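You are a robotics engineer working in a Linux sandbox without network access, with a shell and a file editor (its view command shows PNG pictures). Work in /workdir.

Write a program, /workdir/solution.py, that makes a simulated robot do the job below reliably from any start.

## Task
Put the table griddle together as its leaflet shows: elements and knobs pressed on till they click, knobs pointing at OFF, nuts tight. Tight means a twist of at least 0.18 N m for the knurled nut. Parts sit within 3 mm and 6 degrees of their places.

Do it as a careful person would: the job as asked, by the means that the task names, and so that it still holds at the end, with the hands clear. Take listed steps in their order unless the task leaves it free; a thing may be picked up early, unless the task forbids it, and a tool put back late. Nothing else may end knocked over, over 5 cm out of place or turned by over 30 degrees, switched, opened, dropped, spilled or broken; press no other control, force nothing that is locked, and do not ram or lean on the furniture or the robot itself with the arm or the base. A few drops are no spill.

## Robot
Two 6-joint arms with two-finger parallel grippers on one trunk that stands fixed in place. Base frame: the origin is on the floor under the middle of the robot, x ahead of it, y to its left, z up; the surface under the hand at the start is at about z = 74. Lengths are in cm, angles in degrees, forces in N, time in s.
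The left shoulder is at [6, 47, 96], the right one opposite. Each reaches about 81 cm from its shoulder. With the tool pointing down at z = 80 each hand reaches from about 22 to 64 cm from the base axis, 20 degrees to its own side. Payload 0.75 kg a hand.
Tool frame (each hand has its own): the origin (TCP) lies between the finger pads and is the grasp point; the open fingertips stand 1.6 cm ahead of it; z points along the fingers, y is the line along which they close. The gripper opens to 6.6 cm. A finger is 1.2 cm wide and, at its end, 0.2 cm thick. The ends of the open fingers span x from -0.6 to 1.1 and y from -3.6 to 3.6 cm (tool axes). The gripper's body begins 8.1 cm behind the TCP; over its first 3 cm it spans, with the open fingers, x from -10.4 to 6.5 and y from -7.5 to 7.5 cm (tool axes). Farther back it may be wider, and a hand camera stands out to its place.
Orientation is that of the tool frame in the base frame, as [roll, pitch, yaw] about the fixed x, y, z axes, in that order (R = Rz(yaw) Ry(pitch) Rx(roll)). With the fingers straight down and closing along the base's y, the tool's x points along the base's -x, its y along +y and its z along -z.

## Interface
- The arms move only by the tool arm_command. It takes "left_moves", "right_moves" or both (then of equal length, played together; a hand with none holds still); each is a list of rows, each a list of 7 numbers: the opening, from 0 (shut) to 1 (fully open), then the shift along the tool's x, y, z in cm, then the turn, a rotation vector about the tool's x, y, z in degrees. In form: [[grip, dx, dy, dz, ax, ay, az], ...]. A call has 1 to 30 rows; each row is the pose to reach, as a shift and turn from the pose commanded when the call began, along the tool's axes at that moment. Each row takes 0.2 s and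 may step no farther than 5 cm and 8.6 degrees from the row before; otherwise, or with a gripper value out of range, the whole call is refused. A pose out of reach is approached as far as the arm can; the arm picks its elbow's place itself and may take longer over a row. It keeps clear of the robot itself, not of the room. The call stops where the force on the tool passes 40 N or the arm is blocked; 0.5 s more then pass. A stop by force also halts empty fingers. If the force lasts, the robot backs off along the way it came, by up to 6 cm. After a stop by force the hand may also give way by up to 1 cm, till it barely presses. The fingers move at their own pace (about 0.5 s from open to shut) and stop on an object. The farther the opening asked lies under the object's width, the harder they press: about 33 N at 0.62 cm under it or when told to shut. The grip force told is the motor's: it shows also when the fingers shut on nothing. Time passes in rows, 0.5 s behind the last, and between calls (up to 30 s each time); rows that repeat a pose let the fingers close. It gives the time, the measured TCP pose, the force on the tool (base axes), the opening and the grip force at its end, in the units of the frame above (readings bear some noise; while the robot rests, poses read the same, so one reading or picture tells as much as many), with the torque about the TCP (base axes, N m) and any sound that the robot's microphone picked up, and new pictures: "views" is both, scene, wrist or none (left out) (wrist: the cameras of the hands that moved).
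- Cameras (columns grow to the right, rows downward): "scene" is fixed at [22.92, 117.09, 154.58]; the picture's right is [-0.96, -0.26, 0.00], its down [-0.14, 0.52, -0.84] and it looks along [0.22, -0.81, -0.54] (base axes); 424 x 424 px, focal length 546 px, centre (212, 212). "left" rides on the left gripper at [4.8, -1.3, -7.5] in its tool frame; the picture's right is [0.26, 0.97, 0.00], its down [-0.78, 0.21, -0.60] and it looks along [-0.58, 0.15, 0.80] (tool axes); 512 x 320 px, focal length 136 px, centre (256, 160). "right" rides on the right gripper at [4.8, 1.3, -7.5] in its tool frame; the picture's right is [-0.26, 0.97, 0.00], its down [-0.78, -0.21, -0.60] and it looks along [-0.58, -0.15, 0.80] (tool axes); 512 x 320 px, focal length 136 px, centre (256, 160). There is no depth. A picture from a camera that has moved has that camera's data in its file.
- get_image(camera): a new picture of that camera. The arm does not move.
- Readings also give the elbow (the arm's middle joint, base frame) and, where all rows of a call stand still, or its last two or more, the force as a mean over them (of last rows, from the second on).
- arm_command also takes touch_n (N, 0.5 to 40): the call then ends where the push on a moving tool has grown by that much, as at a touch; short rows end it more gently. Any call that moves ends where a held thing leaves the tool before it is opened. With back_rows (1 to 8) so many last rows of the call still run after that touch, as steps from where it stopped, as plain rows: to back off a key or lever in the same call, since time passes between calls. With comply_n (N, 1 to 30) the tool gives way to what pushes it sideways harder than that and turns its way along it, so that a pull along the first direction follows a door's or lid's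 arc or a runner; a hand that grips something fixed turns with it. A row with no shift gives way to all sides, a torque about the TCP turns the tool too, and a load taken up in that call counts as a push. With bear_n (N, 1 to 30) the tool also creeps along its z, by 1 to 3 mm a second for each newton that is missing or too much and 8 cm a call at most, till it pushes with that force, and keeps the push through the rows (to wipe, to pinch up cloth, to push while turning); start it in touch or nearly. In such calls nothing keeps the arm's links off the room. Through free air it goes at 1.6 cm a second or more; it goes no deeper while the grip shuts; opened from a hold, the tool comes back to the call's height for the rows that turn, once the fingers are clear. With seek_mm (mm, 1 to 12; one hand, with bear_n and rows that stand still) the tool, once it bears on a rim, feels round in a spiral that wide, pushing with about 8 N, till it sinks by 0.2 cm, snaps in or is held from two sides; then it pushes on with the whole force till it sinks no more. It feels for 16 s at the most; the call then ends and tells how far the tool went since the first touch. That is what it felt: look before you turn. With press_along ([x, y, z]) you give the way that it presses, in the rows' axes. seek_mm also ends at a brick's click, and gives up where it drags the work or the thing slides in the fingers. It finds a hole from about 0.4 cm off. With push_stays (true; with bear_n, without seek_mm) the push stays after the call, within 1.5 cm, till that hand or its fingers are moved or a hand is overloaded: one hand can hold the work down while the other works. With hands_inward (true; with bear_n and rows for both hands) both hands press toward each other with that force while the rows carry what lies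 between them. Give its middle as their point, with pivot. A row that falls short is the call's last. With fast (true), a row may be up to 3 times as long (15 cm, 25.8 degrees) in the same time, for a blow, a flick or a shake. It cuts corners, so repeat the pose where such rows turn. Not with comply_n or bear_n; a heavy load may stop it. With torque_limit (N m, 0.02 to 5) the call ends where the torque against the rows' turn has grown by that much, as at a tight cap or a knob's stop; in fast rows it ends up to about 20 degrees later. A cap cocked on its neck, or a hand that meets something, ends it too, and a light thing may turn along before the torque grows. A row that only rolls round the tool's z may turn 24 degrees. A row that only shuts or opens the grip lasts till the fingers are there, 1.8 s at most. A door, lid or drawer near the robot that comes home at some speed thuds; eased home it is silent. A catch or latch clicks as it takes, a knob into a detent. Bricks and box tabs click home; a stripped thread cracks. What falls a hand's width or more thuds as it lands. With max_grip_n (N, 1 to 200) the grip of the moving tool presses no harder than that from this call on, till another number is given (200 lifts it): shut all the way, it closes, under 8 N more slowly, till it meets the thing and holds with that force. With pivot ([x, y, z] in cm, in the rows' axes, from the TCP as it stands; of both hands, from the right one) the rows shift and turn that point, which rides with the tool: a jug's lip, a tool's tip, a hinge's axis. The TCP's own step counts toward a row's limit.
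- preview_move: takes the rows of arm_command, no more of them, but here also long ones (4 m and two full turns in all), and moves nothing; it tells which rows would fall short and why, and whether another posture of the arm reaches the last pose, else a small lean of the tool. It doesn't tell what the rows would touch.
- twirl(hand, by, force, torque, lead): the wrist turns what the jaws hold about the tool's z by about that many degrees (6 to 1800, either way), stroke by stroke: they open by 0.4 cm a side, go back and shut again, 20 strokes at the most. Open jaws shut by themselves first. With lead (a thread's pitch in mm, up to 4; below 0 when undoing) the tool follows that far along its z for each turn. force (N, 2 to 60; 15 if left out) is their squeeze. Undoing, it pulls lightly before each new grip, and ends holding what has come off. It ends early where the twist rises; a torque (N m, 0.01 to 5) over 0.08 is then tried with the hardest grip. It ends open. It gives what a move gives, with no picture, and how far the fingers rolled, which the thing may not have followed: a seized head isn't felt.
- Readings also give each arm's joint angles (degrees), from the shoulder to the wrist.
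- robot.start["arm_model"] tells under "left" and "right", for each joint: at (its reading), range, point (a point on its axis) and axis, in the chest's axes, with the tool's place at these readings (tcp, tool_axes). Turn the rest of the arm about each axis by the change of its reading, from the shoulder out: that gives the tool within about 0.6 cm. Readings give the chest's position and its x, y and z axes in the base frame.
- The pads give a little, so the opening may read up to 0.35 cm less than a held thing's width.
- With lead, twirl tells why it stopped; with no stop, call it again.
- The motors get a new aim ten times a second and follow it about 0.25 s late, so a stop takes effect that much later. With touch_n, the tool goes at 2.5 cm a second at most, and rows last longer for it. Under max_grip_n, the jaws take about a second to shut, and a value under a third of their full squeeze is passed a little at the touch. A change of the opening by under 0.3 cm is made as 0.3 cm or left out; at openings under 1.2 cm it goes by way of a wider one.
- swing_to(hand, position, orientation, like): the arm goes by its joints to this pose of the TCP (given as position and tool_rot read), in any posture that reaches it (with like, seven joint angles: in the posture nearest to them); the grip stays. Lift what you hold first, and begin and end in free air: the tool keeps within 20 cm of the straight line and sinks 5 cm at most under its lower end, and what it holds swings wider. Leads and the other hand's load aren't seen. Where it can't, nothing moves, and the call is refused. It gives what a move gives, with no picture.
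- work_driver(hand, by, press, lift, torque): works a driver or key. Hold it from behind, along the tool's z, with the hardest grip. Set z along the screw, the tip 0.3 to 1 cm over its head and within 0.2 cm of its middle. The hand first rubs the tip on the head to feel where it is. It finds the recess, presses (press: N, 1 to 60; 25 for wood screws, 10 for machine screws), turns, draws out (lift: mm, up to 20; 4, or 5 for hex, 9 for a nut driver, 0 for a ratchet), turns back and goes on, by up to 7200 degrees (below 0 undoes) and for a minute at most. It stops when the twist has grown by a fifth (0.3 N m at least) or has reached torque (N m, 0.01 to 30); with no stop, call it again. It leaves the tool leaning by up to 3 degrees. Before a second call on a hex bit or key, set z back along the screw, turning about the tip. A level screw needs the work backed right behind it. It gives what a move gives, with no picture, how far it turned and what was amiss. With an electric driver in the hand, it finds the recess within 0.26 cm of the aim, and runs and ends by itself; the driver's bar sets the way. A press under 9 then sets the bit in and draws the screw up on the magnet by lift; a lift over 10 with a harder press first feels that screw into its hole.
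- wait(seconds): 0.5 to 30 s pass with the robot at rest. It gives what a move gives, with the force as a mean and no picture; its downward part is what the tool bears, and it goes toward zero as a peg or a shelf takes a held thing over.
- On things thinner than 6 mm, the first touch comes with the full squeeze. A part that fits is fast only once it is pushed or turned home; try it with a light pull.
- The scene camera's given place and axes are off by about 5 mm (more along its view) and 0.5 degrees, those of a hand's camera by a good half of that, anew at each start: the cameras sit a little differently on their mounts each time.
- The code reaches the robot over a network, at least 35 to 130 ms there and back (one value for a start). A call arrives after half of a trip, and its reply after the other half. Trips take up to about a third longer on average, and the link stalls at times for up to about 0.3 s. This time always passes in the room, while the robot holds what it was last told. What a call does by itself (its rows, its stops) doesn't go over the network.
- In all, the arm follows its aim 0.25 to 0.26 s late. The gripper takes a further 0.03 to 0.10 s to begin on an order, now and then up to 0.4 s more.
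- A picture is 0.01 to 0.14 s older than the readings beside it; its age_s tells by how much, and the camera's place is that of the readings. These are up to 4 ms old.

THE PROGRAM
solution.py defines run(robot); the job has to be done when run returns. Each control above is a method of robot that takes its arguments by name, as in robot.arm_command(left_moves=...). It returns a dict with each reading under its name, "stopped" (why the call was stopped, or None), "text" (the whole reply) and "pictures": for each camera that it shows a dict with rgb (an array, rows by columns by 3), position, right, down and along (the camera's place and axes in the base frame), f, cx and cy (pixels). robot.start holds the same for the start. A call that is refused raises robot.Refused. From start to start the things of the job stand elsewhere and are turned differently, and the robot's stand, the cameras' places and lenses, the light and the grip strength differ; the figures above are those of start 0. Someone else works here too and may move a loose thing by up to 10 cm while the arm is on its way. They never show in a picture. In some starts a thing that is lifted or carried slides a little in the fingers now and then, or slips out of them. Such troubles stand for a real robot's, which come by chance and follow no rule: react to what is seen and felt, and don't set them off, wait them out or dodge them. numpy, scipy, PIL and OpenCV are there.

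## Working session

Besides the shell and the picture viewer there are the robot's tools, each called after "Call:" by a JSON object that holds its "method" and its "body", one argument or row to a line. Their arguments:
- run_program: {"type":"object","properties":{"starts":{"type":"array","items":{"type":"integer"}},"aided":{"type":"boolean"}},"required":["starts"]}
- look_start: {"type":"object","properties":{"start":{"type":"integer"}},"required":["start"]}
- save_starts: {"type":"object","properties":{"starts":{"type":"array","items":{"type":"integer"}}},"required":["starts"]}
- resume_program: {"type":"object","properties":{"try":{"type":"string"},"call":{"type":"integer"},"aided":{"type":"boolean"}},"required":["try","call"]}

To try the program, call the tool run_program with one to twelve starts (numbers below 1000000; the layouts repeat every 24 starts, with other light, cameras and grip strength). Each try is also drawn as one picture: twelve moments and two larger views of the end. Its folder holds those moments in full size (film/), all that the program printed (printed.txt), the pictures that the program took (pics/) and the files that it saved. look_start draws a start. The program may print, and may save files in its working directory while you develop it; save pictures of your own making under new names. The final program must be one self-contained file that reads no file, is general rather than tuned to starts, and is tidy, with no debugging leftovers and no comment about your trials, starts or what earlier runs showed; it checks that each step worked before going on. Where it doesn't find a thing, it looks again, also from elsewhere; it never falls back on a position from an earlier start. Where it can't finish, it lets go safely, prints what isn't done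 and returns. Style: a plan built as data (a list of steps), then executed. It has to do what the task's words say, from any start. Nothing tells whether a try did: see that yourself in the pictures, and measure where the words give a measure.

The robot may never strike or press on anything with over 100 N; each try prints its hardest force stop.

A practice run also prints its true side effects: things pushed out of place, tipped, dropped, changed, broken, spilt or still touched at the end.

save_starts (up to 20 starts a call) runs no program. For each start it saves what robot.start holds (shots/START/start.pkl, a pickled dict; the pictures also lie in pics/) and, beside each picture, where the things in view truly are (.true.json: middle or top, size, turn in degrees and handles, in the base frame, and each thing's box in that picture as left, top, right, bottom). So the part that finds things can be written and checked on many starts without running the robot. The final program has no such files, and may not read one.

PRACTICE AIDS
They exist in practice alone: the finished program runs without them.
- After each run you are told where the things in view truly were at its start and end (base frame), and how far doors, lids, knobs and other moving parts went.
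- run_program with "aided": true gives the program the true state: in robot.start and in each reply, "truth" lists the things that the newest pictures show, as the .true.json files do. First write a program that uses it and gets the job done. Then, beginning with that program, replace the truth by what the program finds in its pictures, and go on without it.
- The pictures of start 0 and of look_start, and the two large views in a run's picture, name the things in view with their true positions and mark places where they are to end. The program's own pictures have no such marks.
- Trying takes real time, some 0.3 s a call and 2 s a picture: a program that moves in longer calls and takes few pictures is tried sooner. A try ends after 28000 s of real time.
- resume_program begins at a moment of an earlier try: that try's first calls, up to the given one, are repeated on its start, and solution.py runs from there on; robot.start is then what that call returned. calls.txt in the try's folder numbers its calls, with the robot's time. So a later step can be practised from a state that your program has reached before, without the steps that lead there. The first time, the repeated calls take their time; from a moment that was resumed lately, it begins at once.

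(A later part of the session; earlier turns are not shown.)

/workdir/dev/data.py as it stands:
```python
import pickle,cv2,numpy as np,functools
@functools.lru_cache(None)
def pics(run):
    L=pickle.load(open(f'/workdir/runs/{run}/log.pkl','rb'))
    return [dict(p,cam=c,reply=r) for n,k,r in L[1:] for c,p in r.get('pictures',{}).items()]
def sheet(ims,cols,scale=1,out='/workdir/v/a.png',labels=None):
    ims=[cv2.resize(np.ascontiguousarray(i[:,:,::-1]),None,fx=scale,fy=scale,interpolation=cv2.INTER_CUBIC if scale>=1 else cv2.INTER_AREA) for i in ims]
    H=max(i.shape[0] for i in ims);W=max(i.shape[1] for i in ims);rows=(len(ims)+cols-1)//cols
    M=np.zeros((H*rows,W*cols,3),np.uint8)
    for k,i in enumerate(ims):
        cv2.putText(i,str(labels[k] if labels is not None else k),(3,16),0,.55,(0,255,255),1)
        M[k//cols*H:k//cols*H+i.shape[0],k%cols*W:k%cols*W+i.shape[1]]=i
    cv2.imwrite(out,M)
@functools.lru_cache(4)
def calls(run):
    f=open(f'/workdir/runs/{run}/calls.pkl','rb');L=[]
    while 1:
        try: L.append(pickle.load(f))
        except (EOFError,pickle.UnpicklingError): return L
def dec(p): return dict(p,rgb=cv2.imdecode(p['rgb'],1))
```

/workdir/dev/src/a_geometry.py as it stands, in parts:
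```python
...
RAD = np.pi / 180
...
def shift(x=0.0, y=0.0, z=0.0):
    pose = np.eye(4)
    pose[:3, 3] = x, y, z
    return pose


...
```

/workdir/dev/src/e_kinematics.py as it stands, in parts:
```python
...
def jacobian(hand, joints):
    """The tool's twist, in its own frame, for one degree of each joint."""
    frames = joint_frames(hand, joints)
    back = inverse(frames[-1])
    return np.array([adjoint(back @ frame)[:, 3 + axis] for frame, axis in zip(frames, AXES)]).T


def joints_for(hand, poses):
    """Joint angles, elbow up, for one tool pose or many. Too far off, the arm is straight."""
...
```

```bash
cd /workdir/dev; cat src/f_arm.py
```

```text
# --------------------------------------------------------------------------------------
# The arms. Poses are where the tool truly is; aims are the joint angles it is told.
# --------------------------------------------------------------------------------------

ROW_CM, ROW_DEGREES, ROW_ROLL, ROWS_PER_CALL = 4.8, 8.3, 23.0, 30
ROLL = np.eye(6)[5]
STIFFNESS = np.array([105.0, 460.0, 395.0, 135.0, 80.0, 18.0])  # N cm for each degree

# Friction leaves each joint about this far from its aim after it moved up or down its range.
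# The arm's weight adds a sag that grows as it reaches out.
LAGS = np.array([(-0.13, 0.08, 0.13, -0.12, -0.3, -0.13), (0.13, 1.6, 0.6, 0.17, 0.08, 0.13)])
SAG = np.array([0.0, 0.6, 0.34, 0.0, 0.0, 0.0])
RUN_UP = np.array([0.3, 0.0, 0.6, 0.4, 0.3, 0.4])


class Trouble(Exception):
    """A step did not work out as planned."""


class Missing(Trouble):
    """A thing is not seen where it was."""

    def __init__(self, thing):
        super().__init__(f"the {thing.name} is not seen where it should be")
        self.thing = thing


class Impasse(Trouble):
    """Trying again would not help."""


class Arm:
    def __init__(self, robot, hand):
        self.robot, self.hand = robot, hand
        self.side = 1 if hand == "left" else -1
        self.friction = LAGS.copy()
        self.mishaps = []
        self.opening = OPEN
        self.load = self.held = self.gripped = self.origin = None
        self.clicks = 0
        self.read(robot.start)
        self.aim, self.aim_known = self.joints, False
        picture = Picture(robot.start["pictures"][hand])
        self.known = Calibration(hand, inverse(tool_pose(hand, self.joints)) @ picture.pose)

    def read(self, reply):
        pose = shift(*reply[self.hand + "_position"])
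        pose[:3, :3] = Rotation.from_euler("xyz", reply[self.hand + "_tool_rot"], True).as_matrix()
        self.joints = joints_for(self.hand, pose)
        self.width = reply[self.hand + "_grip_width"]
        self.clicks += "snap" in reply["text"] or "click" in reply["text"]
        self.force = np.array(reply[self.hand + "_contact_force"])

    @property
    def pose(self):
        return tool_pose(self.hand, self.joints + self.known.offsets)

    @property
    def lags(self):
        return self.lags_at(self.joints)

    def lags_at(self, joints):
        return self.friction + SAG * max(joints[1] / 60, 0) ** 3

    def joints_at(self, poses):
        return joints_for(self.hand, poses) - self.known.offsets

    def margin(self, poses):
        return joint_margin(self.joints_at(poses))

    def picture(self, masked=True):
        picture = Picture(self.robot.get_image(camera=self.hand)["pictures"][self.hand])
        picture.hand, picture.joints = self.hand, self.joints
        picture.pose = self.known.camera(self.joints)
        if masked:
            picture.covered = finger_mask(picture, self.known.mount, self.width)
        picture.n = self.robot._n  #D
        return picture

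    def lose_aim(self):
        """Rows count from the last aim. After a stop, that is only known roughly."""
        self.aim = np.clip(self.joints - self.lags.mean(axis=0), JOINT_LOW, JOINT_HIGH)
        self.aim_known = False

    def fix_aim(self):
        """In free air, sets the aim anew."""
        if not self.aim_known:
            pose = tool_pose(self.hand, self.aim)
            like = np.insert(self.aim * (-self.side, 1, 1, -self.side, 1, -self.side), 2, 0)
            angles = Rotation.from_matrix(pose[:3, :3]).as_euler("xyz", degrees=True)
            try:
                self.read(self.robot.swing_to(hand=self.hand, position=pose[:3, 3].tolist(),
                                              orientation=angles.tolist(), like=like.tolist()))
            except self.robot.Refused:
                return
            self.aim_known = True

    def line(self, start, end, speed):
        """Joint readings, a row apart, that take the tool straight from one to another."""
        first, last = tool_pose(self.hand, start), tool_pose(self.hand, end)
        swing = norm((jacobian(self.hand, (start + end) / 2) @ (end - start))[3:])
        rows = int(max(norm((last - first)[:3, 3]) / (0.2 * speed), swing / 7.5)) + 1
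        steps = np.r_[0.4, np.ones(rows - 1), 0.5, 0.15] if rows > 2 else np.ones(rows)
        path = []
        for part in np.cumsum(steps) / steps.sum():
            between = start + part * (end - start)
            pose = tool_pose(self.hand, between)
            pose[:3, 3] = (first + part * (last - first))[:3, 3]
            joints = between + wrap(joints_for(self.hand, pose) - between)
            path.append(np.clip(joints, JOINT_LOW, JOINT_HIGH))
        return path

    def aims_for(self, path, least=0.02):
        """The aims that draw the joints along a path in spite of their friction."""
        aims, aim, reached = [], self.aim, self.joints
        for joints in path:
            moves = np.abs(joints - reached) > least
            aim = np.where(moves, joints - np.where(joints > reached, *self.lags_at(joints)), aim)
            reached = np.where(moves, joints, reached)
            aims.append(aim)
        return aims

    def track(self, *poses, speed=20.0):
        """The aims that go straight from pose to pose through free air."""
        path = [self.joints]
        for pose in poses:
            path += self.line(path[-1], self.joints_at(pose), speed)
        return self.aims_for(path[1:] + path[-1:])

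    def move(self, *poses, speed=20.0, opening=None):
        self.play(self.track(*poses, speed=speed), opening)

    def glide(self, poses, speed):
        """Goes along closely spaced poses, speeding up and slowing down gently."""
        poses = np.array([self.pose, *poses])
        steps = [to_twist(inverse(a) @ b) for a, b in zip(poses, poses[1:])]
        rows = np.cumsum([0] + [max(norm(step[:3]) / (0.2 * speed), norm(step[3:]) / 7, 1e-6) for step in steps])
        paces = np.r_[0.25, 0.5, 0.75, np.ones(max(int(rows[-1]) - 2, 0)), 0.75, 0.5, 0.25, 0]
        times = np.cumsum(paces) / paces.sum() * rows[-1]
        self.play(self.aims_for(np.array([np.interp(times, rows, joint) for joint in self.joints_at(poses).T]).T))

    def play(self, aims, opening=None):
        if opening is not None:
            self.opening = opening
        play_together({self: aims})

    def grip(self, opening):
        self.play([self.aim] * 2, opening)

    def slopes(self, point):
        """How a point of the tool shifts, and the tool turns, for one degree of each joint."""
        slopes = adjoint(shift(*-point)) @ jacobian(self.hand, self.joints + self.known.offsets)
        return np.kron(np.eye(2), self.pose[:3, :3]) @ slopes

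    def error(self, pose, point):
        """The shift of a point of the tool, and the turn, that would take it to a pose."""
        now = self.pose
        return np.r_[carry(pose, point) - carry(now, point), to_twist(pose @ inverse(now))[3:]]

    def strain(self, force, point=BITE):
        """How far the aims must lie beyond the joints to put a force on a point of the tool."""
        return self.slopes(point)[:3].T @ force / RAD / STIFFNESS

    def steps(self, point, way):
        """The joint steps that shift a point of the tool a short way while the elbow rests."""
        slopes = self.slopes(point) * np.c_[[1, 1, 1, 0.02, 0.02, 0.1]] * (1, 1, 0, 1, 1, 1)
        return np.linalg.pinv(slopes, 1e-5)[:, :3] @ way

    def approach(self, pose, point=BITE, clear=0.0, beyond=0.0):
        """Comes down on a pose precisely: every joint takes a run-up and slows down.

        Over the last clear cm the way is straight down. Beyond is for feeling what lies there.
        """
        goal, down = self.joints_at(pose), self.steps(point, -UP)
        ways = np.where(down < -0.02, -1, 1)
        path = [self.joints - down * max(clear + 0.6 + self.error(pose, point)[2], 0)]
        for left in (1, 1, 0.65, 0.4, 0.2, 0.07, 0):
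            path.append(goal - down * (clear + 0.7 * left) - ways * RUN_UP * left)
        for left in np.linspace(1, 0, int(np.ceil((clear + beyond) / 0.22)) + 1)[1:]:
            path.append(goal + down * (beyond - (clear + beyond) * left ** 1.4))
        self.play(self.aims_for(path, 1e-6))
        if not beyond:
            slot = (ways < 0) * 1, range(6)
            self.friction[slot] += 0.3 * np.clip(self.joints - self.aim - self.lags[slot], -0.3, 0.3)
        note(3, "approach", self.error(pose, point), "lag", self.joints - self.aim, "F", self.force)  #D

    def arrive(self, pose, clear):
        """Approaches a pose, and again if the first time leaves the fingers off their place."""
        drift = np.zeros(3)
        for _ in range(3):
            self.approach(shift(*drift) @ pose, clear=clear)
            error = self.error(pose, BITE)[:3]
            if norm(error) > 1.0:
                raise Trouble("the hand does not get to its place")
            if norm(error * (0.5, 0.5, 1)) < 0.17:
                return
            drift += 0.4 * error

    def land(self, pose, point):
        """Comes down short of a pose, and goes on in small steps until something bears the tool."""
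        self.approach(raised(pose, 0.35), point, 0.3, 0.05)
        start = self.error(pose, point)[2]
        for way in np.arange(0.1, 1.2, 0.1):
            self.ramp(self.steps(point, -0.1 * UP), 1)
            note(3, "land", way, self.error(pose, point)[2] - start, self.force)  #D
            if self.error(pose, point)[2] - start < way - 0.13:
                return

    def ramp(self, steps, rows, **options):
        """Moves the aims on by some steps, evenly."""
        play_together({self: np.linspace(self.aim, self.aim + steps, rows + 1)[1:]}, **options)

    def relax(self):
        """Stops pushing."""
        self.ramp(self.joints - self.lags.mean(axis=0) - self.aim, 2)

    def bear(self, force, point=BITE):
        """Presses down with about this force on what the tool touches."""
        strain = self.strain(-force * UP, point)
        self.ramp(self.joints + strain - np.where(strain > 0, *self.lags) - self.aim, 4)

    def sway(self, force):
        """Leans to all sides in turn, and twists a little to and fro."""
        angles = np.arange(12) * np.pi / 3
        self.play([self.aim + self.strain(force * np.array([np.cos(angle), np.sin(angle), 0]))
                   + ROLL * 0.7 * force * np.sin(angle / 2) for angle in angles] + [self.aim])


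def play_together(tracks, **options):
    """Sends aims for one arm or both. Rows too long for one step are split."""
    arms, rows = list(tracks), [np.array([arm.aim for arm in tracks])]
    for row in range(max(map(len, tracks.values()))):
        ahead = [np.clip([track[min(row, len(track) - 1)] for track in tracks.values()],
                         JOINT_LOW - 0.6, JOINT_HIGH + 0.6)]
        while ahead:
            steps = [to_twist(inverse(tool_pose(arm.hand, old)) @ tool_pose(arm.hand, new))
                     for arm, old, new in zip(arms, rows[-1], ahead[-1])]
            if all(norm(step[:3]) < ROW_CM and norm(step[3:]) < (ROW_DEGREES if norm(step[:5]) > 1e-6 else ROW_ROLL)
                   for step in steps):
                rows.append(ahead.pop())
            else:
                ahead.append((rows[-1] + ahead[-1]) / 2)
    first = 1
    while first < len(rows):
        batch, moves = np.array(rows[first:first + ROWS_PER_CALL]), {}
        for arm, aims in zip(arms, np.swapaxes(batch, 0, 1)):
            back, grip = inverse(tool_pose(arm.hand, arm.aim)), min(arm.opening / OPEN, 1.0)
            moves[arm.hand + "_moves"] = [
                np.r_[grip, to_twist(back @ tool_pose(arm.hand, aim))].tolist() for aim in aims]
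        reply = arms[0].robot.arm_command(**moves, **options)
        for arm, aim in zip(arms, batch[-1]):
            arm.read(reply)
            arm.aim = aim
            if reply["stopped"] or f"{arm.hand} hand out of reach" in reply["text"]:
                arm.lose_aim()
        # A call also ends where open fingers come off a thing that both have touched; that does no harm.
        came_off = re.search(r"row (\d+).*left the tool", reply["stopped"] or "")
        if came_off and all(arm.opening for arm in arms):
            first = min(first + int(came_off[1]), len(rows) - 1)
        elif reply["stopped"]:
            raise Trouble(f"the arm stopped ({reply['stopped']})")
        else:
            first += ROWS_PER_CALL
```

Call:
{"method": "run_program", "body": {
  "starts": [62,63,64,65]
}}

```text
start 62: the program ran to its end; ended at 2113 s after 1084 calls; force stops 0; side effects: tg pin block was pushed out of place; picture: runs/033_start62/film.png
truly, at the start (base frame, cm): griddle base middle [55.2, 4.6, 77.5], turned 96.0 degrees; long splash guard middle [51.2, -32.4, 77.7], turned -3.0 degrees; grease cup middle [35.3, -9.9, 75.4], turned -163.0 degrees; ceramic rest middle [63.0, -25.4, 74.6], turned -30.0 degrees; ribbed plate middle [37.9, 31.9, 75.3], turned 7.0 degrees; lock pin middle [32.8, 10.4, 75.5], turned -60.0 degrees; side handle middle [36.6, 42.8, 74.7], turned -88.0 degrees; short splash guard middle [43.4, -35.3, 77.7], turned -3.0 degrees; ceramic rest middle [69.9, -18.7, 74.6], turned -5.0 degrees; flat plate middle [56.2, 32.4, 75.3], turned -100.0 degrees; lock pin middle [40.8, -2.5, 75.5], turned -123.0 degrees; side handle middle [50.1, 44.3, 74.7], turned -108.0 degrees; short splash guard middle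 [58.7, -36.0, 77.7], turned -3.0 degrees; heating element middle [36.3, -20.6, 74.7], turned 68.0 degrees; knurled nut middle [72.4, 41.5, 74.6], turned 165.0 degrees; heating element middle [49.3, -22.9, 74.7], turned -82.0 degrees
truly, at the end (base frame, cm): griddle base middle [49.4, 3.3, 77.5], turned 104.0 degrees; long splash guard middle [40.8, 1.1, 81.5], turned 104.0 degrees; grease cup middle [53.7, 14.7, 79.8], turned -76.0 degrees; ribbed plate middle [48.9, -3.3, 80.5], turned 104.0 degrees; side handle middle [43.4, 18.3, 79.1], turned -76.0 degrees; short splash guard middle [44.1, 15.6, 81.5], turned -166.0 degrees; flat plate middle [45.8, 8.9, 80.5], turned 104.0 degrees; side handle middle [51.5, -12.7, 79.1], turned -76.0 degrees; short splash guard middle [50.7, -10.0, 81.5], turned 14.0 degrees; knurled nut middle [51.4, -12.7, 80.4], turned 41.0 degrees; control knob middle [56.2, 7.2, 81.2], turned 105.0 degrees; control knob middle [59.1, -4.0, 81.2], turned 103.0 degrees; control knob middle [57.7, 1.6, 81.2], turned 105.0 degrees; bun top middle [36.5, -43.6, 75.6], turned 90.0 degrees; bun base middle [36.5, -52.0, 75.2], turned 90.0 degrees; bun top middle [44.8, -43.6, 75.6], turned 140.0 degrees
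Trying again: the ceramic rest does not sit right
Trying again: the ceramic rest does not sit right
Trying again: the fingers missed the ceramic rest
Trying again: the fingers missed the ceramic rest
Trying again: the fingers missed the ceramic rest
Trying again: the base is not seen where it should be
Stopped, because row 1 steps farther than a row can; nothing moved. Not done: push the base back; put the pin block back

start 63: the program ran to its end; ended at 1711 s after 913 calls; force stops 0; side effects: none; picture: runs/033_start63/film.png
truly, at the start (base frame, cm): griddle base middle [56.2, -4.3, 77.5], turned -93.0 degrees; long splash guard middle [54.4, -41.1, 77.7], turned 1.0 degrees; grease cup middle [37.4, -23.1, 75.4], turned 26.0 degrees; ceramic rest middle [62.9, -28.9, 74.6], turned 0.0 degrees; ribbed plate middle [37.9, 22.3, 75.3], turned -91.0 degrees; lock pin middle [40.6, -13.2, 75.5], turned -161.0 degrees; side handle middle [38.4, 35.8, 74.7], turned -90.0 degrees; short splash guard middle [46.7, -44.4, 77.7], turned 1.0 degrees; ceramic rest middle [74.6, -32.8, 74.6], turned 34.0 degrees; flat plate middle [52.3, 22.4, 75.3], turned 1.0 degrees; lock pin middle [64.1, -25.2, 75.5], turned -39.0 degrees; side handle middle [57.8, 33.6, 74.7], turned -100.0 degrees; short splash guard middle [62.1, -44.3, 77.7], turned 1.0 degrees; heating element middle [38.2, -32.9, 74.7], turned -83.0 degrees; knurled nut middle [69.5, 32.3, 74.6], turned 121.0 degrees; heating element middle [52.0, -31.7, 74.7], turned 94.0 degrees
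truly, at the end (base frame, cm): griddle base middle [55.9, -4.6, 77.5], turned -83.0 degrees; long splash guard middle [65.1, -3.5, 81.5], turned 97.0 degrees; grease cup middle [50.0, -15.3, 79.8], turned -83.0 degrees; ribbed plate middle [57.0, 1.9, 80.5], turned -83.0 degrees; lock pin middle [62.5, 2.5, 79.7], turned -164.0 degrees; side handle middle [56.0, 11.5, 79.1], turned -83.0 degrees; short splash guard middle [56.2, 8.9, 81.5], turned -173.0 degrees; flat plate middle [58.6, -10.7, 80.5], turned -83.0 degrees; lock pin middle [64.1, -10.0, 79.7], turned -176.0 degrees; short splash guard middle [59.5, -17.6, 81.5], turned 7.0 degrees; knurled nut middle [55.9, 11.6, 80.4], turned 31.0 degrees; control knob middle [47.2, 3.9, 81.2], turned -82.0 degrees; control knob middle [47.9, -1.8, 81.2], turned -82.0 degrees; control knob middle [48.7, -7.6, 81.2], turned -83.0 degrees; bun top middle [36.5, -53.6, 75.6], turned 90.0 degrees; bun top middle [44.8, -53.6, 75.6], turned 140.0 degrees

start 64: the program ran to its end; ended at 1810 s after 972 calls; force stops 2, the hardest at 40 N; side effects: none; picture: runs/033_start64/film.png
truly, at the start (base frame, cm): griddle base middle [54.7, -5.2, 77.5], turned -90.0 degrees; long splash guard middle [46.8, -41.0, 77.7], turned 2.0 degrees; grease cup middle [41.0, -18.2, 75.4], turned -87.0 degrees; ceramic rest middle [68.9, -21.6, 74.6], turned 98.0 degrees; ribbed plate middle [39.4, 22.1, 75.3], turned 104.0 degrees; lock pin middle [35.3, 9.5, 75.5], turned -38.0 degrees; side handle middle [36.9, 34.3, 74.7], turned -86.0 degrees; short splash guard middle [39.2, -44.5, 77.7], turned 2.0 degrees; ceramic rest middle [69.1, -31.1, 74.6], turned -166.0 degrees; flat plate middle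 [54.8, 22.0, 75.3], turned -89.0 degrees; lock pin middle [37.3, -4.1, 75.5], turned -119.0 degrees; side handle middle [48.5, 33.4, 74.7], turned -91.0 degrees; short splash guard middle [54.6, -43.9, 77.7], turned 2.0 degrees; heating element middle [37.4, -29.7, 74.7], turned -83.0 degrees; knurled nut middle [62.0, 33.5, 74.6], turned 119.0 degrees; heating element middle [50.1, -30.1, 74.7], turned -164.0 degrees
truly, at the end (base frame, cm): griddle base middle [54.1, -5.0, 77.5], turned -88.0 degrees; long splash guard middle [63.3, -4.8, 81.5], turned 92.0 degrees; grease cup middle [47.3, -15.1, 79.8], turned -88.0 degrees; ribbed plate middle [55.8, 1.4, 80.5], turned -88.0 degrees; lock pin middle [61.3, 1.6, 79.7], turned -88.0 degrees; side handle middle [55.6, 11.1, 79.1], turned -88.0 degrees; short splash guard middle [55.6, 8.3, 81.5], turned -178.0 degrees; flat plate middle [56.2, -11.2, 80.5], turned -88.0 degrees; lock pin middle [61.7, -11.1, 79.7], turned -62.0 degrees; side handle middle [56.6, -20.9, 79.1], turned 92.0 degrees; short splash guard middle [56.5, -18.2, 81.5], turned 2.0 degrees; knurled nut middle [55.6, 11.1, 80.4], turned 74.0 degrees; knurled nut middle [56.6, -20.9, 80.4], turned -152.0 degrees; control knob middle [46.4, -1.5, 81.2], turned -87.0 degrees; control knob middle [46.2, 4.3, 81.2], turned -88.0 degrees; control knob middle [46.6, -7.3, 81.2], turned -88.0 degrees
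Trying again: the arm stopped (stopped in row 4 (right hand): the force on the tool passed its limit at 40 N (the readings are from after the stop); the commanded pose is now the measured one)
Trying again: the arm stopped (stopped in row 4 (right hand): the force on the tool passed its limit at 40 N (the readings are from after the stop); the commanded pose is now the measured one)

start 65: the program ran to its end; ended at 1866 s after 982 calls; force stops 0; side effects: tg pin block was pushed out of place; picture: runs/033_start65/film.png
truly, at the start (base frame, cm): griddle base middle [51.2, 9.3, 77.5], turned -86.0 degrees; long splash guard middle [42.3, -27.5, 77.7], turned 3.0 degrees; grease cup middle [34.2, -5.3, 75.4], turned -49.0 degrees; ceramic rest middle [68.6, -21.0, 74.6], turned -84.0 degrees; ribbed plate middle [34.3, 37.0, 75.3], turned -106.0 degrees; lock pin middle [26.9, -6.4, 75.5], turned 30.0 degrees; side handle middle [38.4, 48.8, 74.7], turned -93.0 degrees; short splash guard middle [34.7, -31.1, 77.7], turned 3.0 degrees; ceramic rest middle [60.6, -18.2, 74.6], turned 142.0 degrees; flat plate middle [49.9, 39.1, 75.3], turned -89.0 degrees; lock pin middle [34.4, 1.7, 75.5], turned 153.0 degrees; side handle middle [72.5, 39.1, 74.7], turned 179.0 degrees; short splash guard middle [50.1, -30.4, 77.7], turned 3.0 degrees; heating element middle [30.4, -18.1, 74.7], turned -93.0 degrees; knurled nut middle [61.9, 48.7, 74.6], turned 30.0 degrees; heating element middle [44.8, -16.7, 74.7], turned 72.0 degrees
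truly, at the end (base frame, cm): griddle base middle [35.6, -5.0, 77.5], turned -90.0 degrees; long splash guard middle [44.9, -5.1, 81.5], turned 90.0 degrees; grease cup middle [28.5, -14.9, 79.8], turned -90.0 degrees; ribbed plate middle [37.6, 1.3, 80.5], turned -90.0 degrees; lock pin middle [43.1, -11.3, 79.7], turned 41.0 degrees; side handle middle [37.7, 11.0, 79.1], turned -89.0 degrees; short splash guard middle [37.8, 8.2, 81.5], turned 180.0 degrees; flat plate middle [37.6, -11.3, 80.5], turned -90.0 degrees; lock pin middle [43.1, 1.2, 79.7], turned 132.0 degrees; side handle middle [37.7, -21.0, 79.1], turned 90.0 degrees; short splash guard middle [37.7, -18.2, 81.5], turned 0.0 degrees; knurled nut middle [37.7, 11.0, 80.4], turned -40.0 degrees; knurled nut middle [37.6, -21.0, 80.4], turned 76.0 degrees; control knob middle [28.1, -7.1, 81.2], turned -90.0 degrees; control knob middle [28.1, -1.3, 81.2], turned -91.0 degrees; control knob middle [28.1, 4.5, 81.2], turned -91.0 degrees
Trying again: the arm stopped (stopped in row 7 (left hand): the held thing left the tool; the commanded pose is now the measured one)
Stopped, because row 1 steps farther than a row can; nothing moved. Not done: push the base back; put the pin block back
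```

```bash
cd /workdir/dev; tail -30 ../runs/033_start65/printed.txt | cut -c1-220; echo; tail -40 ../runs/033_start62/printed.txt | cut -c1-220
```

```text
Trying again: the arm stopped (stopped in row 7 (left hand): the held thing left the tool; the commanded pose is now the measured one)
Stopped, because row 1 steps farther than a row can; nothing moved. Not done: push the base back; put the pin block back

Trying again: the ceramic rest does not sit right
Trying again: the ceramic rest does not sit right
Trying again: the fingers missed the ceramic rest
Trying again: the fingers missed the ceramic rest
Trying again: the fingers missed the ceramic rest
Trying again: the base is not seen where it should be
Stopped, because row 1 steps farther than a row can; nothing moved. Not done: push the base back; put the pin block back
```

```bash
cd /workdir/dev; cat rec.py; cat t2.py; cat lg.sh; cat tr.sh
```

```text
import pickle as _pk, time as _time, traceback as _tb, os as _os
np.set_printoptions(precision=2,suppress=True,linewidth=250)
_R=[]
class Rec:
    """records calls; pictures go to the stream as PNG"""
    def __init__(s,robot,n=0):
        s._r=robot;s.start=robot.start;s.Refused=robot.Refused;s._f=open('calls.pkl','wb');s._n=n;s._log('start',{},robot.start);s.clock=0;s._t=open('log.txt','w');_R[:]=[s]
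    def _log(s,n,k,r):
        r=dict(r,n=s._n);r['pictures']={c:dict(p,rgb=cv2.imencode('.png',np.asarray(p['rgb']))[1]) for c,p in (r.get('pictures') or {}).items()}
        _pk.dump((n,k,r),s._f);s._f.flush()
    def __reduce__(s): return (int,())
    def __getattr__(s,n):
        if n.startswith('__'): raise AttributeError(n)
        def f(**k):
            try: r=getattr(s._r,n)(**k)
            except Exception as e: s._n+=1;note(0,'REFUSED',n,e);raise
            s._n+=1;s.clock=r.get('clock',s.clock);s._log(n,k,r)
            extra=[l for l in r.get('text','').split('\n') if l.strip() and not l.startswith(('clock','left_','right_','chest','left joints','right joints','stops so far','stopped in'))] if n!='get_image' else []
            if r.get('stopped') or extra: note(1,'SAID',n,r.get('stopped') or '',extra)
            return r
        return f
_quiet=[]
def note(level,*a):
    if _quiet and level: level+=2
    a=[round(float(x),2) if isinstance(x,(float,np.floating)) else x for x in a]
    if _R: s=_R[0];print(level,f'[{s._n} {s.clock:.0f}s]',*a,file=s._t,flush=True)
    elif level<=globals().get('LOGLEVEL',1): print(*a)
def keep(what,**k):
    if _R: _pk.dump(('data:'+what,k,{'n':_R[0]._n}),_R[0]._f)
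class _P(_pk.Pickler):
    def persistent_id(s,o):
        if isinstance(o,type) and globals().get(o.__name__) is o: return o.__name__
class _U(_pk.Unpickler):
    def persistent_load(s,n): return globals()[n]
def checkpoint(worker,step):
    note(0,'== step',step,'cpu',_time.process_time())
    _P(open(f'state_{step}.pkl','wb')).dump((worker,step,_R[0]._n))
def restore(path): return _U(open(path,'rb')).load()
def resume(robot,path):
    w,step,n=restore(path);robot._n=n;w.robot=robot
    for a in w.arms: a.robot=robot;a.read(robot.start) if a.hand+'_position' in robot.start else 0
    return w,step

def logfit(self,picture,thing,doubt,fit):
    note(2, "measure", thing.name, "q", fit.quality, "share", fit.share, "surprise", fit.surprise, to_twist(inverse(thing.pose) @ picture.pose @ fit.pose), "sd", np.sqrt(np.diag(fit.covariance)))
    keep("fit", n=picture.n, name=thing.name, pose=fit.pose, q=fit.quality, expected=inverse(picture.pose) @ thing.pose, doubt=doubt, cam=picture.pose, hand=picture.hand, mount=[a.known.mount for a in self.arms], width=[a.width for a in self.arms], others=[(t.name, t.pose) for t in self.world.things if t is not thing])
from lib import *
import sys
L=calls(sys.argv[1]);h=sys.argv[4]
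for n,k,r in L:
    if int(sys.argv[2])<=r.get('n',0)<=int(sys.argv[3]) and n not in('get_image',) and not n.startswith('data'):
        m=k.get(h+'_moves')
        print(r['n'],n[:4],len(m) if m else '', r.get(h+'_position'), r.get(h+'_joint angles'), r.get(h+'_grip_width'), r.get(h+'_contact_force'))
# lg.sh run from_call to_call [maxlevel]
awk -v a=${2:-0} -v b=${3:-99999} -v l=${4:-1} '{n=substr($2,2)+0} n>=a && n<=b && $1<=l' /workdir/runs/$1/log.txt | sed 's/ sd .*//; s/^[0-9] //; s/  */ /g; s/\[ /[/g; s/ \]/]/g' | cut -c1-${W:-150}
# tr.sh runprefix : troubles
for d in ../runs/$1*; do echo "--- $d"; grep "TROUBLE\|STOPPED\|all done\|FOUND\|SLID True\|${2:-XXX}" $d/log.txt | sed 's/  */ /g; s/\[ /[/g; s/^[0-9] //; s/the arm stopped (stopped in//; s/; the commanded.*//' | cut -c1-${W:-150}; done
```

```bash
cd /workdir/dev; W=220 sh lg.sh 033_start65 965 999 2; echo; W=220 sh lg.sh 033_start62 1060 1099 2; python t2.py 033_start65 975 983 left;python t2.py 033_start65 975 983 right
```

```text
[965 1840s] slide 39 [-0.08 0.18 -0.25 10.1 0.61 -11.7 0. 3.2] [0.79 0.01 -0.52 8.72 5.27 -25.8 -23.2 11.7]
[966 1842s] slide 38 [-0.24 0.15 -0.32 12.29 1.54 -11.1 -1.6 3.7] [0.97 0.02 -0.55 6.82 4.56 -25.7 -22.2 12.3]
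[967 1843s] slide 37 [-0.32 0.12 -0.39 14.13 2.28 -16. 3.2 5.4] [1.25 0.09 -0.54 5.38 3.99 -25. -23.3 14.5]
[968 1844s] slide 37 [-0.56 0.05 -0.42 16.05 3.04 -16.8 1.6 5.4] [1.17 0.05 -0.57 4.1 3.45 -23.1 -19.8 13.1]
[969 1846s] slide 37 [-0.62 0.01 -0.43 16.65 3.24 -18.8 5.8 6.3] [1.15 0.04 -0.57 3.99 3.34 -21.4 -19. 13.6]
[970 1847s] slide 37 [-0.68 0. -0.45 16.8 3.23 -18.9 5.5 5.8] [1.13 0.02 -0.57 4.31 3.38 -21.4 -19.2 11.7]
[971 1849s] slide 37 [-0.83 -0.06 -0.47 16.71 3.11 -20.7 4.8 7.] [1.05 0.01 -0.57 4.81 3.48 -22.5 -18. 18.2]
[972 1850s] slide 36 [-0.83 -0.05 -0.53 17.04 3.21 -19. 4.2 5.9] [1.38 0.1 -0.58 4.16 3.2 -23.7 -21.9 12.1]
[973 1852s] SAID arm_command stopped in row 4 (right hand): the held thing left the tool; the commanded pose is now the measured one []
[974 1852s] REFUSED arm_command row 1 steps farther than a row can; nothing moved
[974 1852s] STOPPED row 1 steps farther than a row can; nothing moved

[1060 2064s] measure base q 0.83 share 0.05 surprise 0.57 [-0.03 -0.03 0.1 -0.09 0.06 -0.2]
[1063 2071s] measure base q 0.78 share 0.04 surprise 0.24 [-0.05 0.05 -0.03 0.05 -0.02 0.21]
[1067 2082s] slide 24 [0.38 0.66 -0.33 9.62 -0.16 -13.1 1.8 -3.8] [-0.3 -0.24 -0.51 7.77 4.72 -15.1 -11.7 -3.]
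[1068 2083s] slide 22 [0.48 0.58 -0.36 10.5 0.53 -19.2 4.6 2.] [-0.21 -0.47 -0.75 7.05 4.8 -16.6 -12.6 2.6]
[1069 2085s] slide 20 [0.59 0.64 -0.53 11.6 0.96 -23. 5.6 1.5] [0. -0.61 -0.72 6.43 4.57 -17. -12.2 3.9]
[1070 2087s] slide 18 [0.34 0.55 -0.56 12.98 1.31 -25. 6.9 6.5] [-0.05 -0.65 -0.71 6.12 4.29 -15.4 -11.3 4.]
[1071 2089s] SAID arm_command stopped in row 4 (right hand): the held thing left the tool; the commanded pose is now the measured one []
[1072 2090s] slide 16 [-0.11 0.44 -0.62 13.92 1.49 -22.5 6.5 6.1] [-0.28 -0.55 -0.74 5.7 3.94 -9.3 -7.1 0.6]
[1073 2092s] slide 14 [0.46 0.7 -0.63 14. 1.57 -28.3 8.2 11.] [0.17 -0.47 -0.61 4.91 3.66 -13.1 -11.1 3.3]
[1074 2094s] slide 13 [0.46 0.76 -0.61 13.69 1.46 -28. 8.3 8.8] [0.16 -0.43 -0.58 5.91 4.09 -16.8 -12.5 3.7]
[1075 2096s] SAID arm_command stopped in row 4 (right hand): the held thing left the tool; the commanded pose is now the measured one []
[1076 2096s] REFUSED arm_command row 1 steps farther than a row can; nothing moved
[1076 2096s] STOPPED row 1 steps farther than a row can; nothing moved
975 arm_ 2 [27.14, 9.61, 80.6] [58.3, 44.7, 0.0, 74.4, 4.8, 86.6, 10.9] 3.01 [-1.4, 2.8, 1.6]
976 arm_ 2 [27.01, 9.55, 80.64] [58.5, 44.7, 0.0, 74.4, 4.9, 86.8, 11.0] 4.23 [-3.5, 3.6, -0.1]
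977 arm_ 7 [26.96, 9.68, 84.87] [58.4, 40.7, 0.0, 73.2, 4.9, 92.3, 11.5] 4.23 [0.5, -0.5, -3.2]
978 arm_  [26.98, 9.67, 84.91] [58.4, 40.6, 0.0, 73.1, 4.9, 92.3, 11.5] 4.23 [-0.2, -0.9, -3.2]
979 arm_  [27.03, 9.63, 84.98] [58.4, 40.6, 0.0, 73.0, 4.9, 92.4, 11.6] 4.23 [-0.1, 0.4, -3.2]
980 arm_  [27.02, 9.59, 85.07] [58.4, 40.6, 0.0, 72.9, 4.9, 92.4, 11.6] 4.23 [0.5, 0.0, -2.9]
981 arm_ 14 [29.64, 48.4, 98.08] [-2.1, -20.8, 0.0, 126.5, -1.6, 74.7, -2.0] 4.23 [0.8, -0.2, -3.1]
982 arm_  [29.68, 48.43, 98.16] [-2.1, -20.9, 0.0, 126.4, -1.6, 74.7, -2.1] 4.23 [2.5, 0.4, -3.0]
975 arm_  [26.37, -18.1, 79.64] [54.5, 28.9, 0.0, 104.6, 0.6, 64.2, 7.1] 3.01 [-1.8, -2.0, 2.2]
976 arm_  [26.36, -18.12, 79.64] [54.5, 28.9, 0.0, 104.7, 0.6, 64.2, 7.1] 3.01 [-1.7, -1.9, 2.4]
977 arm_  [26.36, -18.14, 79.63] [54.5, 28.9, 0.0, 104.7, 0.6, 64.2, 7.1] 2.97 [-2.1, -1.8, 2.0]
978 arm_ 2 [26.35, -18.14, 79.65] [54.5, 28.9, 0.0, 104.7, 0.6, 64.2, 7.1] 2.97 [-1.1, -2.1, 2.1]
979 arm_ 2 [26.16, -18.0, 79.63] [54.9, 28.9, 0.0, 104.8, 0.7, 64.0, 7.1] 4.17 [-2.4, -0.5, 0.1]
980 arm_ 6 [26.37, -18.28, 82.91] [54.5, 24.7, 0.0, 104.2, 0.4, 68.8, 6.4] 4.2 [0.0, 0.7, -3.2]
981 arm_  [26.35, -18.23, 82.99] [54.5, 24.6, 0.0, 104.2, 0.4, 68.8, 6.5] 4.2 [0.5, 1.0, -3.0]
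982 arm_ 12 [31.08, -48.16, 98.01] [-1.3, -19.6, 0.0, 125.6, -1.8, 71.9, -3.8] 4.2 [1.3, -0.3, -2.9]
```

```bash
cd /workdir/dev; for r in 033_start63 033_start64 033_start65; do echo "-- $r"; awk '/== step 23/{f=1} f' ../runs/$r/log.txt | grep "slide\|hold\|base moved\|TROUBLE\|SAID" | grep -v "inf" | sed 's/^[0-9] //; s/  */ /g; s/\[ /[/g; s/ \]/]/g; s/^\[[0-9]* [0-9]*s\] //' | cut -c1-150; done
```

```text
-- 033_start63
hold left 0.1 [-14.4 -10.15 4.35] 0.0
hold right 0.04 [14.4 -10.15 4.35] 0.0
slide 30 [-0.39 0.24 -0.47 9.51 -1.33 -12.6 6.1 -3.2] [-0.26 -0.27 -0.39 8.46 3.66 -12.1 -8.4 0.5]
slide 28 [-0.17 0.32 -0.66 8.9 -1.37 -13.6 9.7 -1.7] [0.19 -0.2 -0.38 7.89 3.64 -17.9 -12.3 4.]
slide 26 [-0.56 0.27 -0.74 8.7 -1.3 -12.6 8.5 -1.2] [-0.04 -0.29 -0.41 8.12 3.8 -15.7 -8.8 3.8]
slide 24 [-0.58 0.25 -0.79 7.81 -1.39 -8.7 4.5 -1.5] [-0.12 -0.29 -0.4 7.92 3.86 -12. -8.1 0.2]
slide 22 [0.22 0.46 -0.8 6.88 -1.5 -14.8 10.2 2.5] [0.91 -0.04 -0.4 7.59 3.9 -30. -19. 13.9]
slide 21 [-0.01 0.39 -0.77 10.11 -0.62 -17.5 9.5 2.2] [0.66 -0.09 -0.41 5.29 3.62 -23. -16.1 9.]
SAID arm_command stopped in row 4 (left hand): the held thing left the tool; the commanded pose is now the measured one []
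slide 20 [-0.67 0.09 -0.82 10.8 -0.31 -15. 6.4 3.9] [0.51 -0.35 -0.39 5.51 3.82 -19.7 -11.2 6.3]
slide 18 [-0.83 0.08 -0.76 9.71 -0.74 -15.2 7.9 3.2] [0.38 -0.42 -0.37 6.31 3.79 -19.9 -12.6 7.]
slide 16 [-0.32 0.25 -0.74 8.34 -1.25 -13.3 8. 2.5] [0.78 -0.19 -0.36 6.87 3.68 -26.9 -17.1 10.8]
slide 15 [-0.47 0.19 -0.72 9.51 -1.02 -13.9 5.5 0.9] [0.64 -0.22 -0.34 5.87 3.46 -22.8 -13.6 6.6]
slide 14 [-0.52 0.18 -0.74 8.86 -1.22 -14.2 8.8 2.9] [0.54 -0.23 -0.36 6.79 3.59 -22.6 -14.6 7.2]
slide 13 [-0.51 0.23 -0.77 8.23 -1.39 -13.1 6.1 0.6] [0.42 -0.19 -0.35 7.36 3.66 -16.7 -11.6 -0.1]
slide 11 [-0.35 0.33 -0.78 7.42 -1.51 -14.3 8.8 4.6] [0.3 -0.07 -0.32 8.01 3.85 -24.4 -14.8 5.9]
slide 10 [-0.25 0.4 -0.81 7.41 -1.26 -15.1 9.3 4.] [0.23 -0.02 -0.34 7.71 4.04 -23.1 -15.4 5.3]
slide 9 [-0.22 0.43 -0.81 7.37 -0.91 -14. 8.3 1.7] [0.06 0.01 -0.35 7.59 4.38 -21. -14.6 2.4]
slide 7 [-0.08 0.46 -0.72 7.07 -0.55 -16.6 8.1 4.6] [0.11 0.03 -0.35 7.61 4.8 -22.3 -15.4 5.]
slide 6 [-0.13 0.44 -0.76 7.15 -0.1 -16.2 8. 1.6] [-0.1 -0.02 -0.38 7.52 5.21 -20.9 -14.9 2.8]
slide 4 [-0.06 0.42 -0.75 7.01 0.28 -15.4 7. 1.8] [-0.18 -0.08 -0.37 7.26 5.57 -20. -13.3 1.7]
slide 2 [-0.03 0.39 -0.79 6.99 0.63 -15.8 8.6 2.2] [-0.15 -0.13 -0.39 6.84 5.84 -18.9 -14.3 0.1]
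slide 1 [0.03 0.38 -0.71 7.02 0.9 -17.8 8.1 1.7] [-0.15 -0.13 -0.43 6.48 6.04 -19.6 -14.9 2.6]
base moved [55.23 -4.75 74.16] -82.88
-- 033_start64
hold left 0.07 [-14.4 -10.15 4.35] 0.0
hold right 0.02 [14.4 -10.15 4.35] 0.0
slide 27 [0.25 0.46 -0.29 9.18 -2.52 -14. 7.9 1.1] [0.37 -0.43 -0.36 8.83 3.04 -20. -11. 1.]
slide 25 [-0.66 0.41 -0.69 9.69 -2.49 -12.6 7.1 -1.8] [-0.37 -0.57 -0.66 9.44 3.07 -12.3 -5.7 -0.6]
slide 23 [0.31 0.5 -0.7 8.56 -2.66 -18.3 14.6 6.8] [0.75 -0.62 -0.56 8.72 2.93 -24.5 -11.2 9.]
SAID arm_command stopped in row 4 (right hand): the force on the tool passed its limit at 40 N (the readings are from after the stop); the commanded p
TROUBLE the arm stopped (stopped in row 4 (right hand): the force on the tool passed its limit at 40 N (the readings are from after the stop); the com
base moved [41.78 -5.7 74.22] -90.06
hold left 0.07 [-14.4 -10.15 4.35] 0.0
hold right 0.01 [14.4 -10.15 4.35] 0.0
slide 23 [0.22 0.32 -0.42 9.16 -2.48 -13.9 7.3 -0.4] [0.31 -0.35 -0.24 8.85 2.9 -15.4 -8.8 0.3]
SAID arm_command stopped in row 4 (right hand): the held thing left the tool; the commanded pose is now the measured one []
slide 21 [-0.1 0.42 -0.72 9.6 -2.51 -17.3 9.4 3.7] [0.05 -0.48 -0.45 9.39 2.87 -20.3 -11. 4.2]
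slide 19 [-0.69 0.48 -0.82 9.46 -2.57 -12.4 4.7 0.9] [-0.51 -0.39 -0.41 9.42 2.82 -17.7 -10.4 3.2]
slide 17 [0.28 0.6 -0.74 8.26 -2.5 -17.5 11.7 5.5] [0.64 -0.31 -0.41 8.46 2.91 -29.4 -19.2 14.8]
SAID arm_command stopped in row 4 (right hand): the force on the tool passed its limit at 40 N (the readings are from after the stop); the commanded p
TROUBLE the arm stopped (stopped in row 4 (right hand): the force on the tool passed its limit at 40 N (the readings are from after the stop); the com
base moved [44.9 -5.49 74.19] -90.07
hold left 0.08 [-14.4 -10.15 4.35] 0.0
hold right 0.01 [14.4 -10.15 4.35] 0.0
slide 17 [-0.19 0.4 -0.49 9.16 -2.35 -14.2 8. -0.2] [-0.19 -0.25 -0.27 8.85 2.76 -19.5 -12. 0.8]
slide 15 [-0.03 0.69 -0.87 8.85 -2.21 -15.1 8.3 1.7] [-0.02 -0.27 -0.41 8.47 2.9 -22. -12.8 5.4]
slide 13 [0.4 0.74 -0.8 8.85 -1.84 -19.5 11.9 6.9] [0.31 -0.26 -0.42 8.39 3.26 -22.9 -13.8 8.3]
slide 12 [0.02 0.68 -0.79 9.88 -1.38 -17.9 8.1 3.4] [-0.16 -0.29 -0.48 8.55 3.67 -21.2 -14.1 5.6]
slide 10 [-0.16 0.55 -0.77 9.97 -1.02 -18. 8.1 3.] [-0.29 -0.44 -0.5 8.21 4. -16.3 -8.4 1.8]
slide 8 [0.12 0.59 -0.81 9.73 -0.91 -19.2 10.4 3.9] [-0.11 -0.4 -0.52 7.63 4.09 -18.8 -13.2 4.1]
slide 6 [0.05 0.59 -0.79 9.99 -0.72 -21.3 11.3 4.6] [-0.3 -0.38 -0.56 7.38 4.25 -14.8 -9.9 0.9]
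SAID arm_command stopped in row 4 (left hand): the held thing left the tool; the commanded pose is now the measured one []
slide 4 [-0.03 0.34 -0.77 10.13 -0.51 -21. 10.4 1.8] [0.09 -0.67 -0.56 6.79 4.42 -14. -8.2 -0.2]
slide 2 [-0.1 0.4 -0.79 10.13 -0.81 -21.1 10.4 3.6] [-0.11 -0.59 -0.57 6.89 4.12 -17.2 -11. 2.5]
slide 1 [0.03 0.41 -0.8 10. -0.98 -23.1 13.4 5.5] [0.08 -0.61 -0.57 6.64 3.94 -20.8 -12.7 4.6]
base moved [54.13 -4.32 74.16] -87.45
-- 033_start65
hold left 1.66 [-14.4 -10.15 4.57] 24.0
hold left 1.64 [-14.4 -10.15 4.57] 24.0
hold left 1.63 [-14.4 -10.15 4.57] 24.0
hold right 4.15 [14.4 -10.15 4.52] 18.0
slide 41 [0.22 0.18 -0.13 9.65 0.45 -14.5 5.3 2.5] [0.55 0.07 -0.34 7.79 4.99 -18.7 -17.4 4.1]
slide 39 [-0.08 0.18 -0.25 10.1 0.61 -11.7 0. 3.2] [0.79 0.01 -0.52 8.72 5.27 -25.8 -23.2 11.7]
slide 38 [-0.24 0.15 -0.32 12.29 1.54 -11.1 -1.6 3.7] [0.97 0.02 -0.55 6.82 4.56 -25.7 -22.2 12.3]
slide 37 [-0.32 0.12 -0.39 14.13 2.28 -16. 3.2 5.4] [1.25 0.09 -0.54 5.38 3.99 -25. -23.3 14.5]
slide 37 [-0.56 0.05 -0.42 16.05 3.04 -16.8 1.6 5.4] [1.17 0.05 -0.57 4.1 3.45 -23.1 -19.8 13.1]
slide 37 [-0.62 0.01 -0.43 16.65 3.24 -18.8 5.8 6.3] [1.15 0.04 -0.57 3.99 3.34 -21.4 -19. 13.6]
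slide 37 [-0.68 0. -0.45 16.8 3.23 -18.9 5.5 5.8] [1.13 0.02 -0.57 4.31 3.38 -21.4 -19.2 11.7]
slide 37 [-0.83 -0.06 -0.47 16.71 3.11 -20.7 4.8 7.] [1.05 0.01 -0.57 4.81 3.48 -22.5 -18. 18.2]
slide 36 [-0.83 -0.05 -0.53 17.04 3.21 -19. 4.2 5.9] [1.38 0.1 -0.58 4.16 3.2 -23.7 -21.9 12.1]
SAID arm_command stopped in row 4 (right hand): the held thing left the tool; the commanded pose is now the measured one []
```

```bash
cd /workdir/dev; cat src/e_kinematics.py | head -70; cat > t.py <<'E'
from lib import *
import sys
L=calls(sys.argv[1]);h=sys.argv[4]
for n,k,r in L:
    if int(sys.argv[2])<=r.get('n',0)<=int(sys.argv[3]) and n=='arm_command':
        pose=shift(*r[h+'_position']);pose[:3,:3]=Rotation.from_euler('xyz',r[h+'_tool_rot'],True).as_matrix()
        j=joints_for(h,pose)
        S=np.kron(np.eye(2),pose[:3,:3])@jacobian(h,j)
        F=np.array(r[h+'_contact_force']);M=np.array(r[h+'_moment'])*100
        tau=-(S[:3].T@F/RAD+S[3:].T@M)
        print(r['n'],pose[:3,3],j.round(1),F,M,'tau',tau.round(0),r[h+'_grip_width'])
E
grep -n "slide 30" ../runs/033_start63/log.txt | cut -c1-40 | tail -1
```

```text
# --------------------------------------------------------------------------------------
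# Kinematics. The joints are waist, shoulder, elbow, forearm roll, wrist and hand roll.
# --------------------------------------------------------------------------------------

HANDS = ("left", "right")
SHOULDERS = {"left": np.array([6.0, 47.0, 96.0]), "right": np.array([6.0, -47.0, 96.0])}
UPPER_ARM, FOREARM, HAND_LENGTH = np.array([5.955, 0.0, 30.0]), 30.0, 19.975
LINKS = np.array([0 * UP, 0 * UP, UPPER_ARM, FOREARM * UP, 0 * UP, HAND_LENGTH * UP])
AXES = (2, 1, 1, 2, 1, 2)
JOINT_LOW = np.array([-120.0, -60.0, 22.0, -100.0, 8.0, -172.0])
JOINT_HIGH = np.array([120.0, 69.3, 150.0, 100.0, 122.0, 172.0])
TRUNK_EDGE = np.array([16.3, 82.9])
HAND_BALLS = np.array([(x, side * y, z, radius) for side in (-1, 1) for x, y, z, radius in (
    (0.1, 3.1, -1, 3.4), (0.15, 3.9, -5.3, 4.5), (-0.2, 4.8, -8.5, 4.6), (-10.1, 1.4, -11.6, 2.6),
    (6.1, 0.6, -8.6, 1.7), (0, 2, -20, 5))])


def joint_frames(hand, joints):
    """The frames of the six joints; the last is that of the tool."""
    frames, pose = [], shift(*SHOULDERS[hand])
    for link, axis, angle in zip(LINKS, AXES, np.moveaxis(joints, -1, 0) * RAD):
        step, a, b = np.tile(shift(*link), (*angle.shape, 1, 1)), (axis + 1) % 3, (axis + 2) % 3
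        step[..., a, a] = step[..., b, b] = np.cos(angle)
        step[..., b, a], step[..., a, b] = np.sin(angle), -np.sin(angle)
        pose = pose @ step
        frames.append(pose)
    return frames


def tool_pose(hand, joints):
    return joint_frames(hand, joints)[-1]


def jacobian(hand, joints):
    """The tool's twist, in its own frame, for one degree of each joint."""
    frames = joint_frames(hand, joints)
    back = inverse(frames[-1])
    return np.array([adjoint(back @ frame)[:, 3 + axis] for frame, axis in zip(frames, AXES)]).T


def joints_for(hand, poses):
    """Joint angles, elbow up, for one tool pose or many. Too far off, the arm is straight."""
    wrist = poses[..., :3, 3] - HAND_LENGTH * poses[..., :3, 2] - SHOULDERS[hand]
    x, y, z = np.moveaxis(wrist, -1, 0)
    upper, crook = norm(UPPER_ARM), np.arctan2(UPPER_ARM[0], UPPER_ARM[2])
    span = np.clip(np.linalg.norm(wrist, axis=-1), 1.0, upper + FOREARM - 1e-6)
    waist = np.arctan2(y, x)
    shoulder = (np.arctan2(np.hypot(x, y), z) - crook
                - np.arccos((upper ** 2 + span ** 2 - FOREARM ** 2) / (2 * upper * span)))
    elbow = crook + np.arccos((span ** 2 - upper ** 2 - FOREARM ** 2) / (2 * upper * FOREARM))
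    x, y, z = np.moveaxis(poses[..., :3, :3], (-2, -1), (0, 1))
    x, y = np.cos(waist) * x + np.sin(waist) * y, np.cos(waist) * y - np.sin(waist) * x
    cos, sin = np.cos(shoulder + elbow), np.sin(shoulder + elbow)
    x, z = cos * x - sin * z, cos * z + sin * x
    return np.stack([waist, shoulder, elbow, np.arctan2(y[2], x[2]),
                     np.arccos(np.clip(z[2], -1, 1)), np.arctan2(z[1], -z[0])], axis=-1) / RAD


def joint_margin(joints):
    """How many degrees the joints stay inside their working ranges."""
    return np.minimum(joints - JOINT_LOW, JOINT_HIGH - joints).min(axis=-1)


def trunk_gap(hand, joints):
    """How far the hand stays from the beam that carries the arms."""
    balls = carry(tool_pose(hand, joints), HAND_BALLS[:, :3])
    outside = np.maximum(balls[..., ::2] - TRUNK_EDGE, 0)
    return (np.linalg.norm(outside, axis=-1) - HAND_BALLS[:, 3]).min(axis=-1)


760:2 [865 1631s] slide 30 [ -0.39   0.2
```

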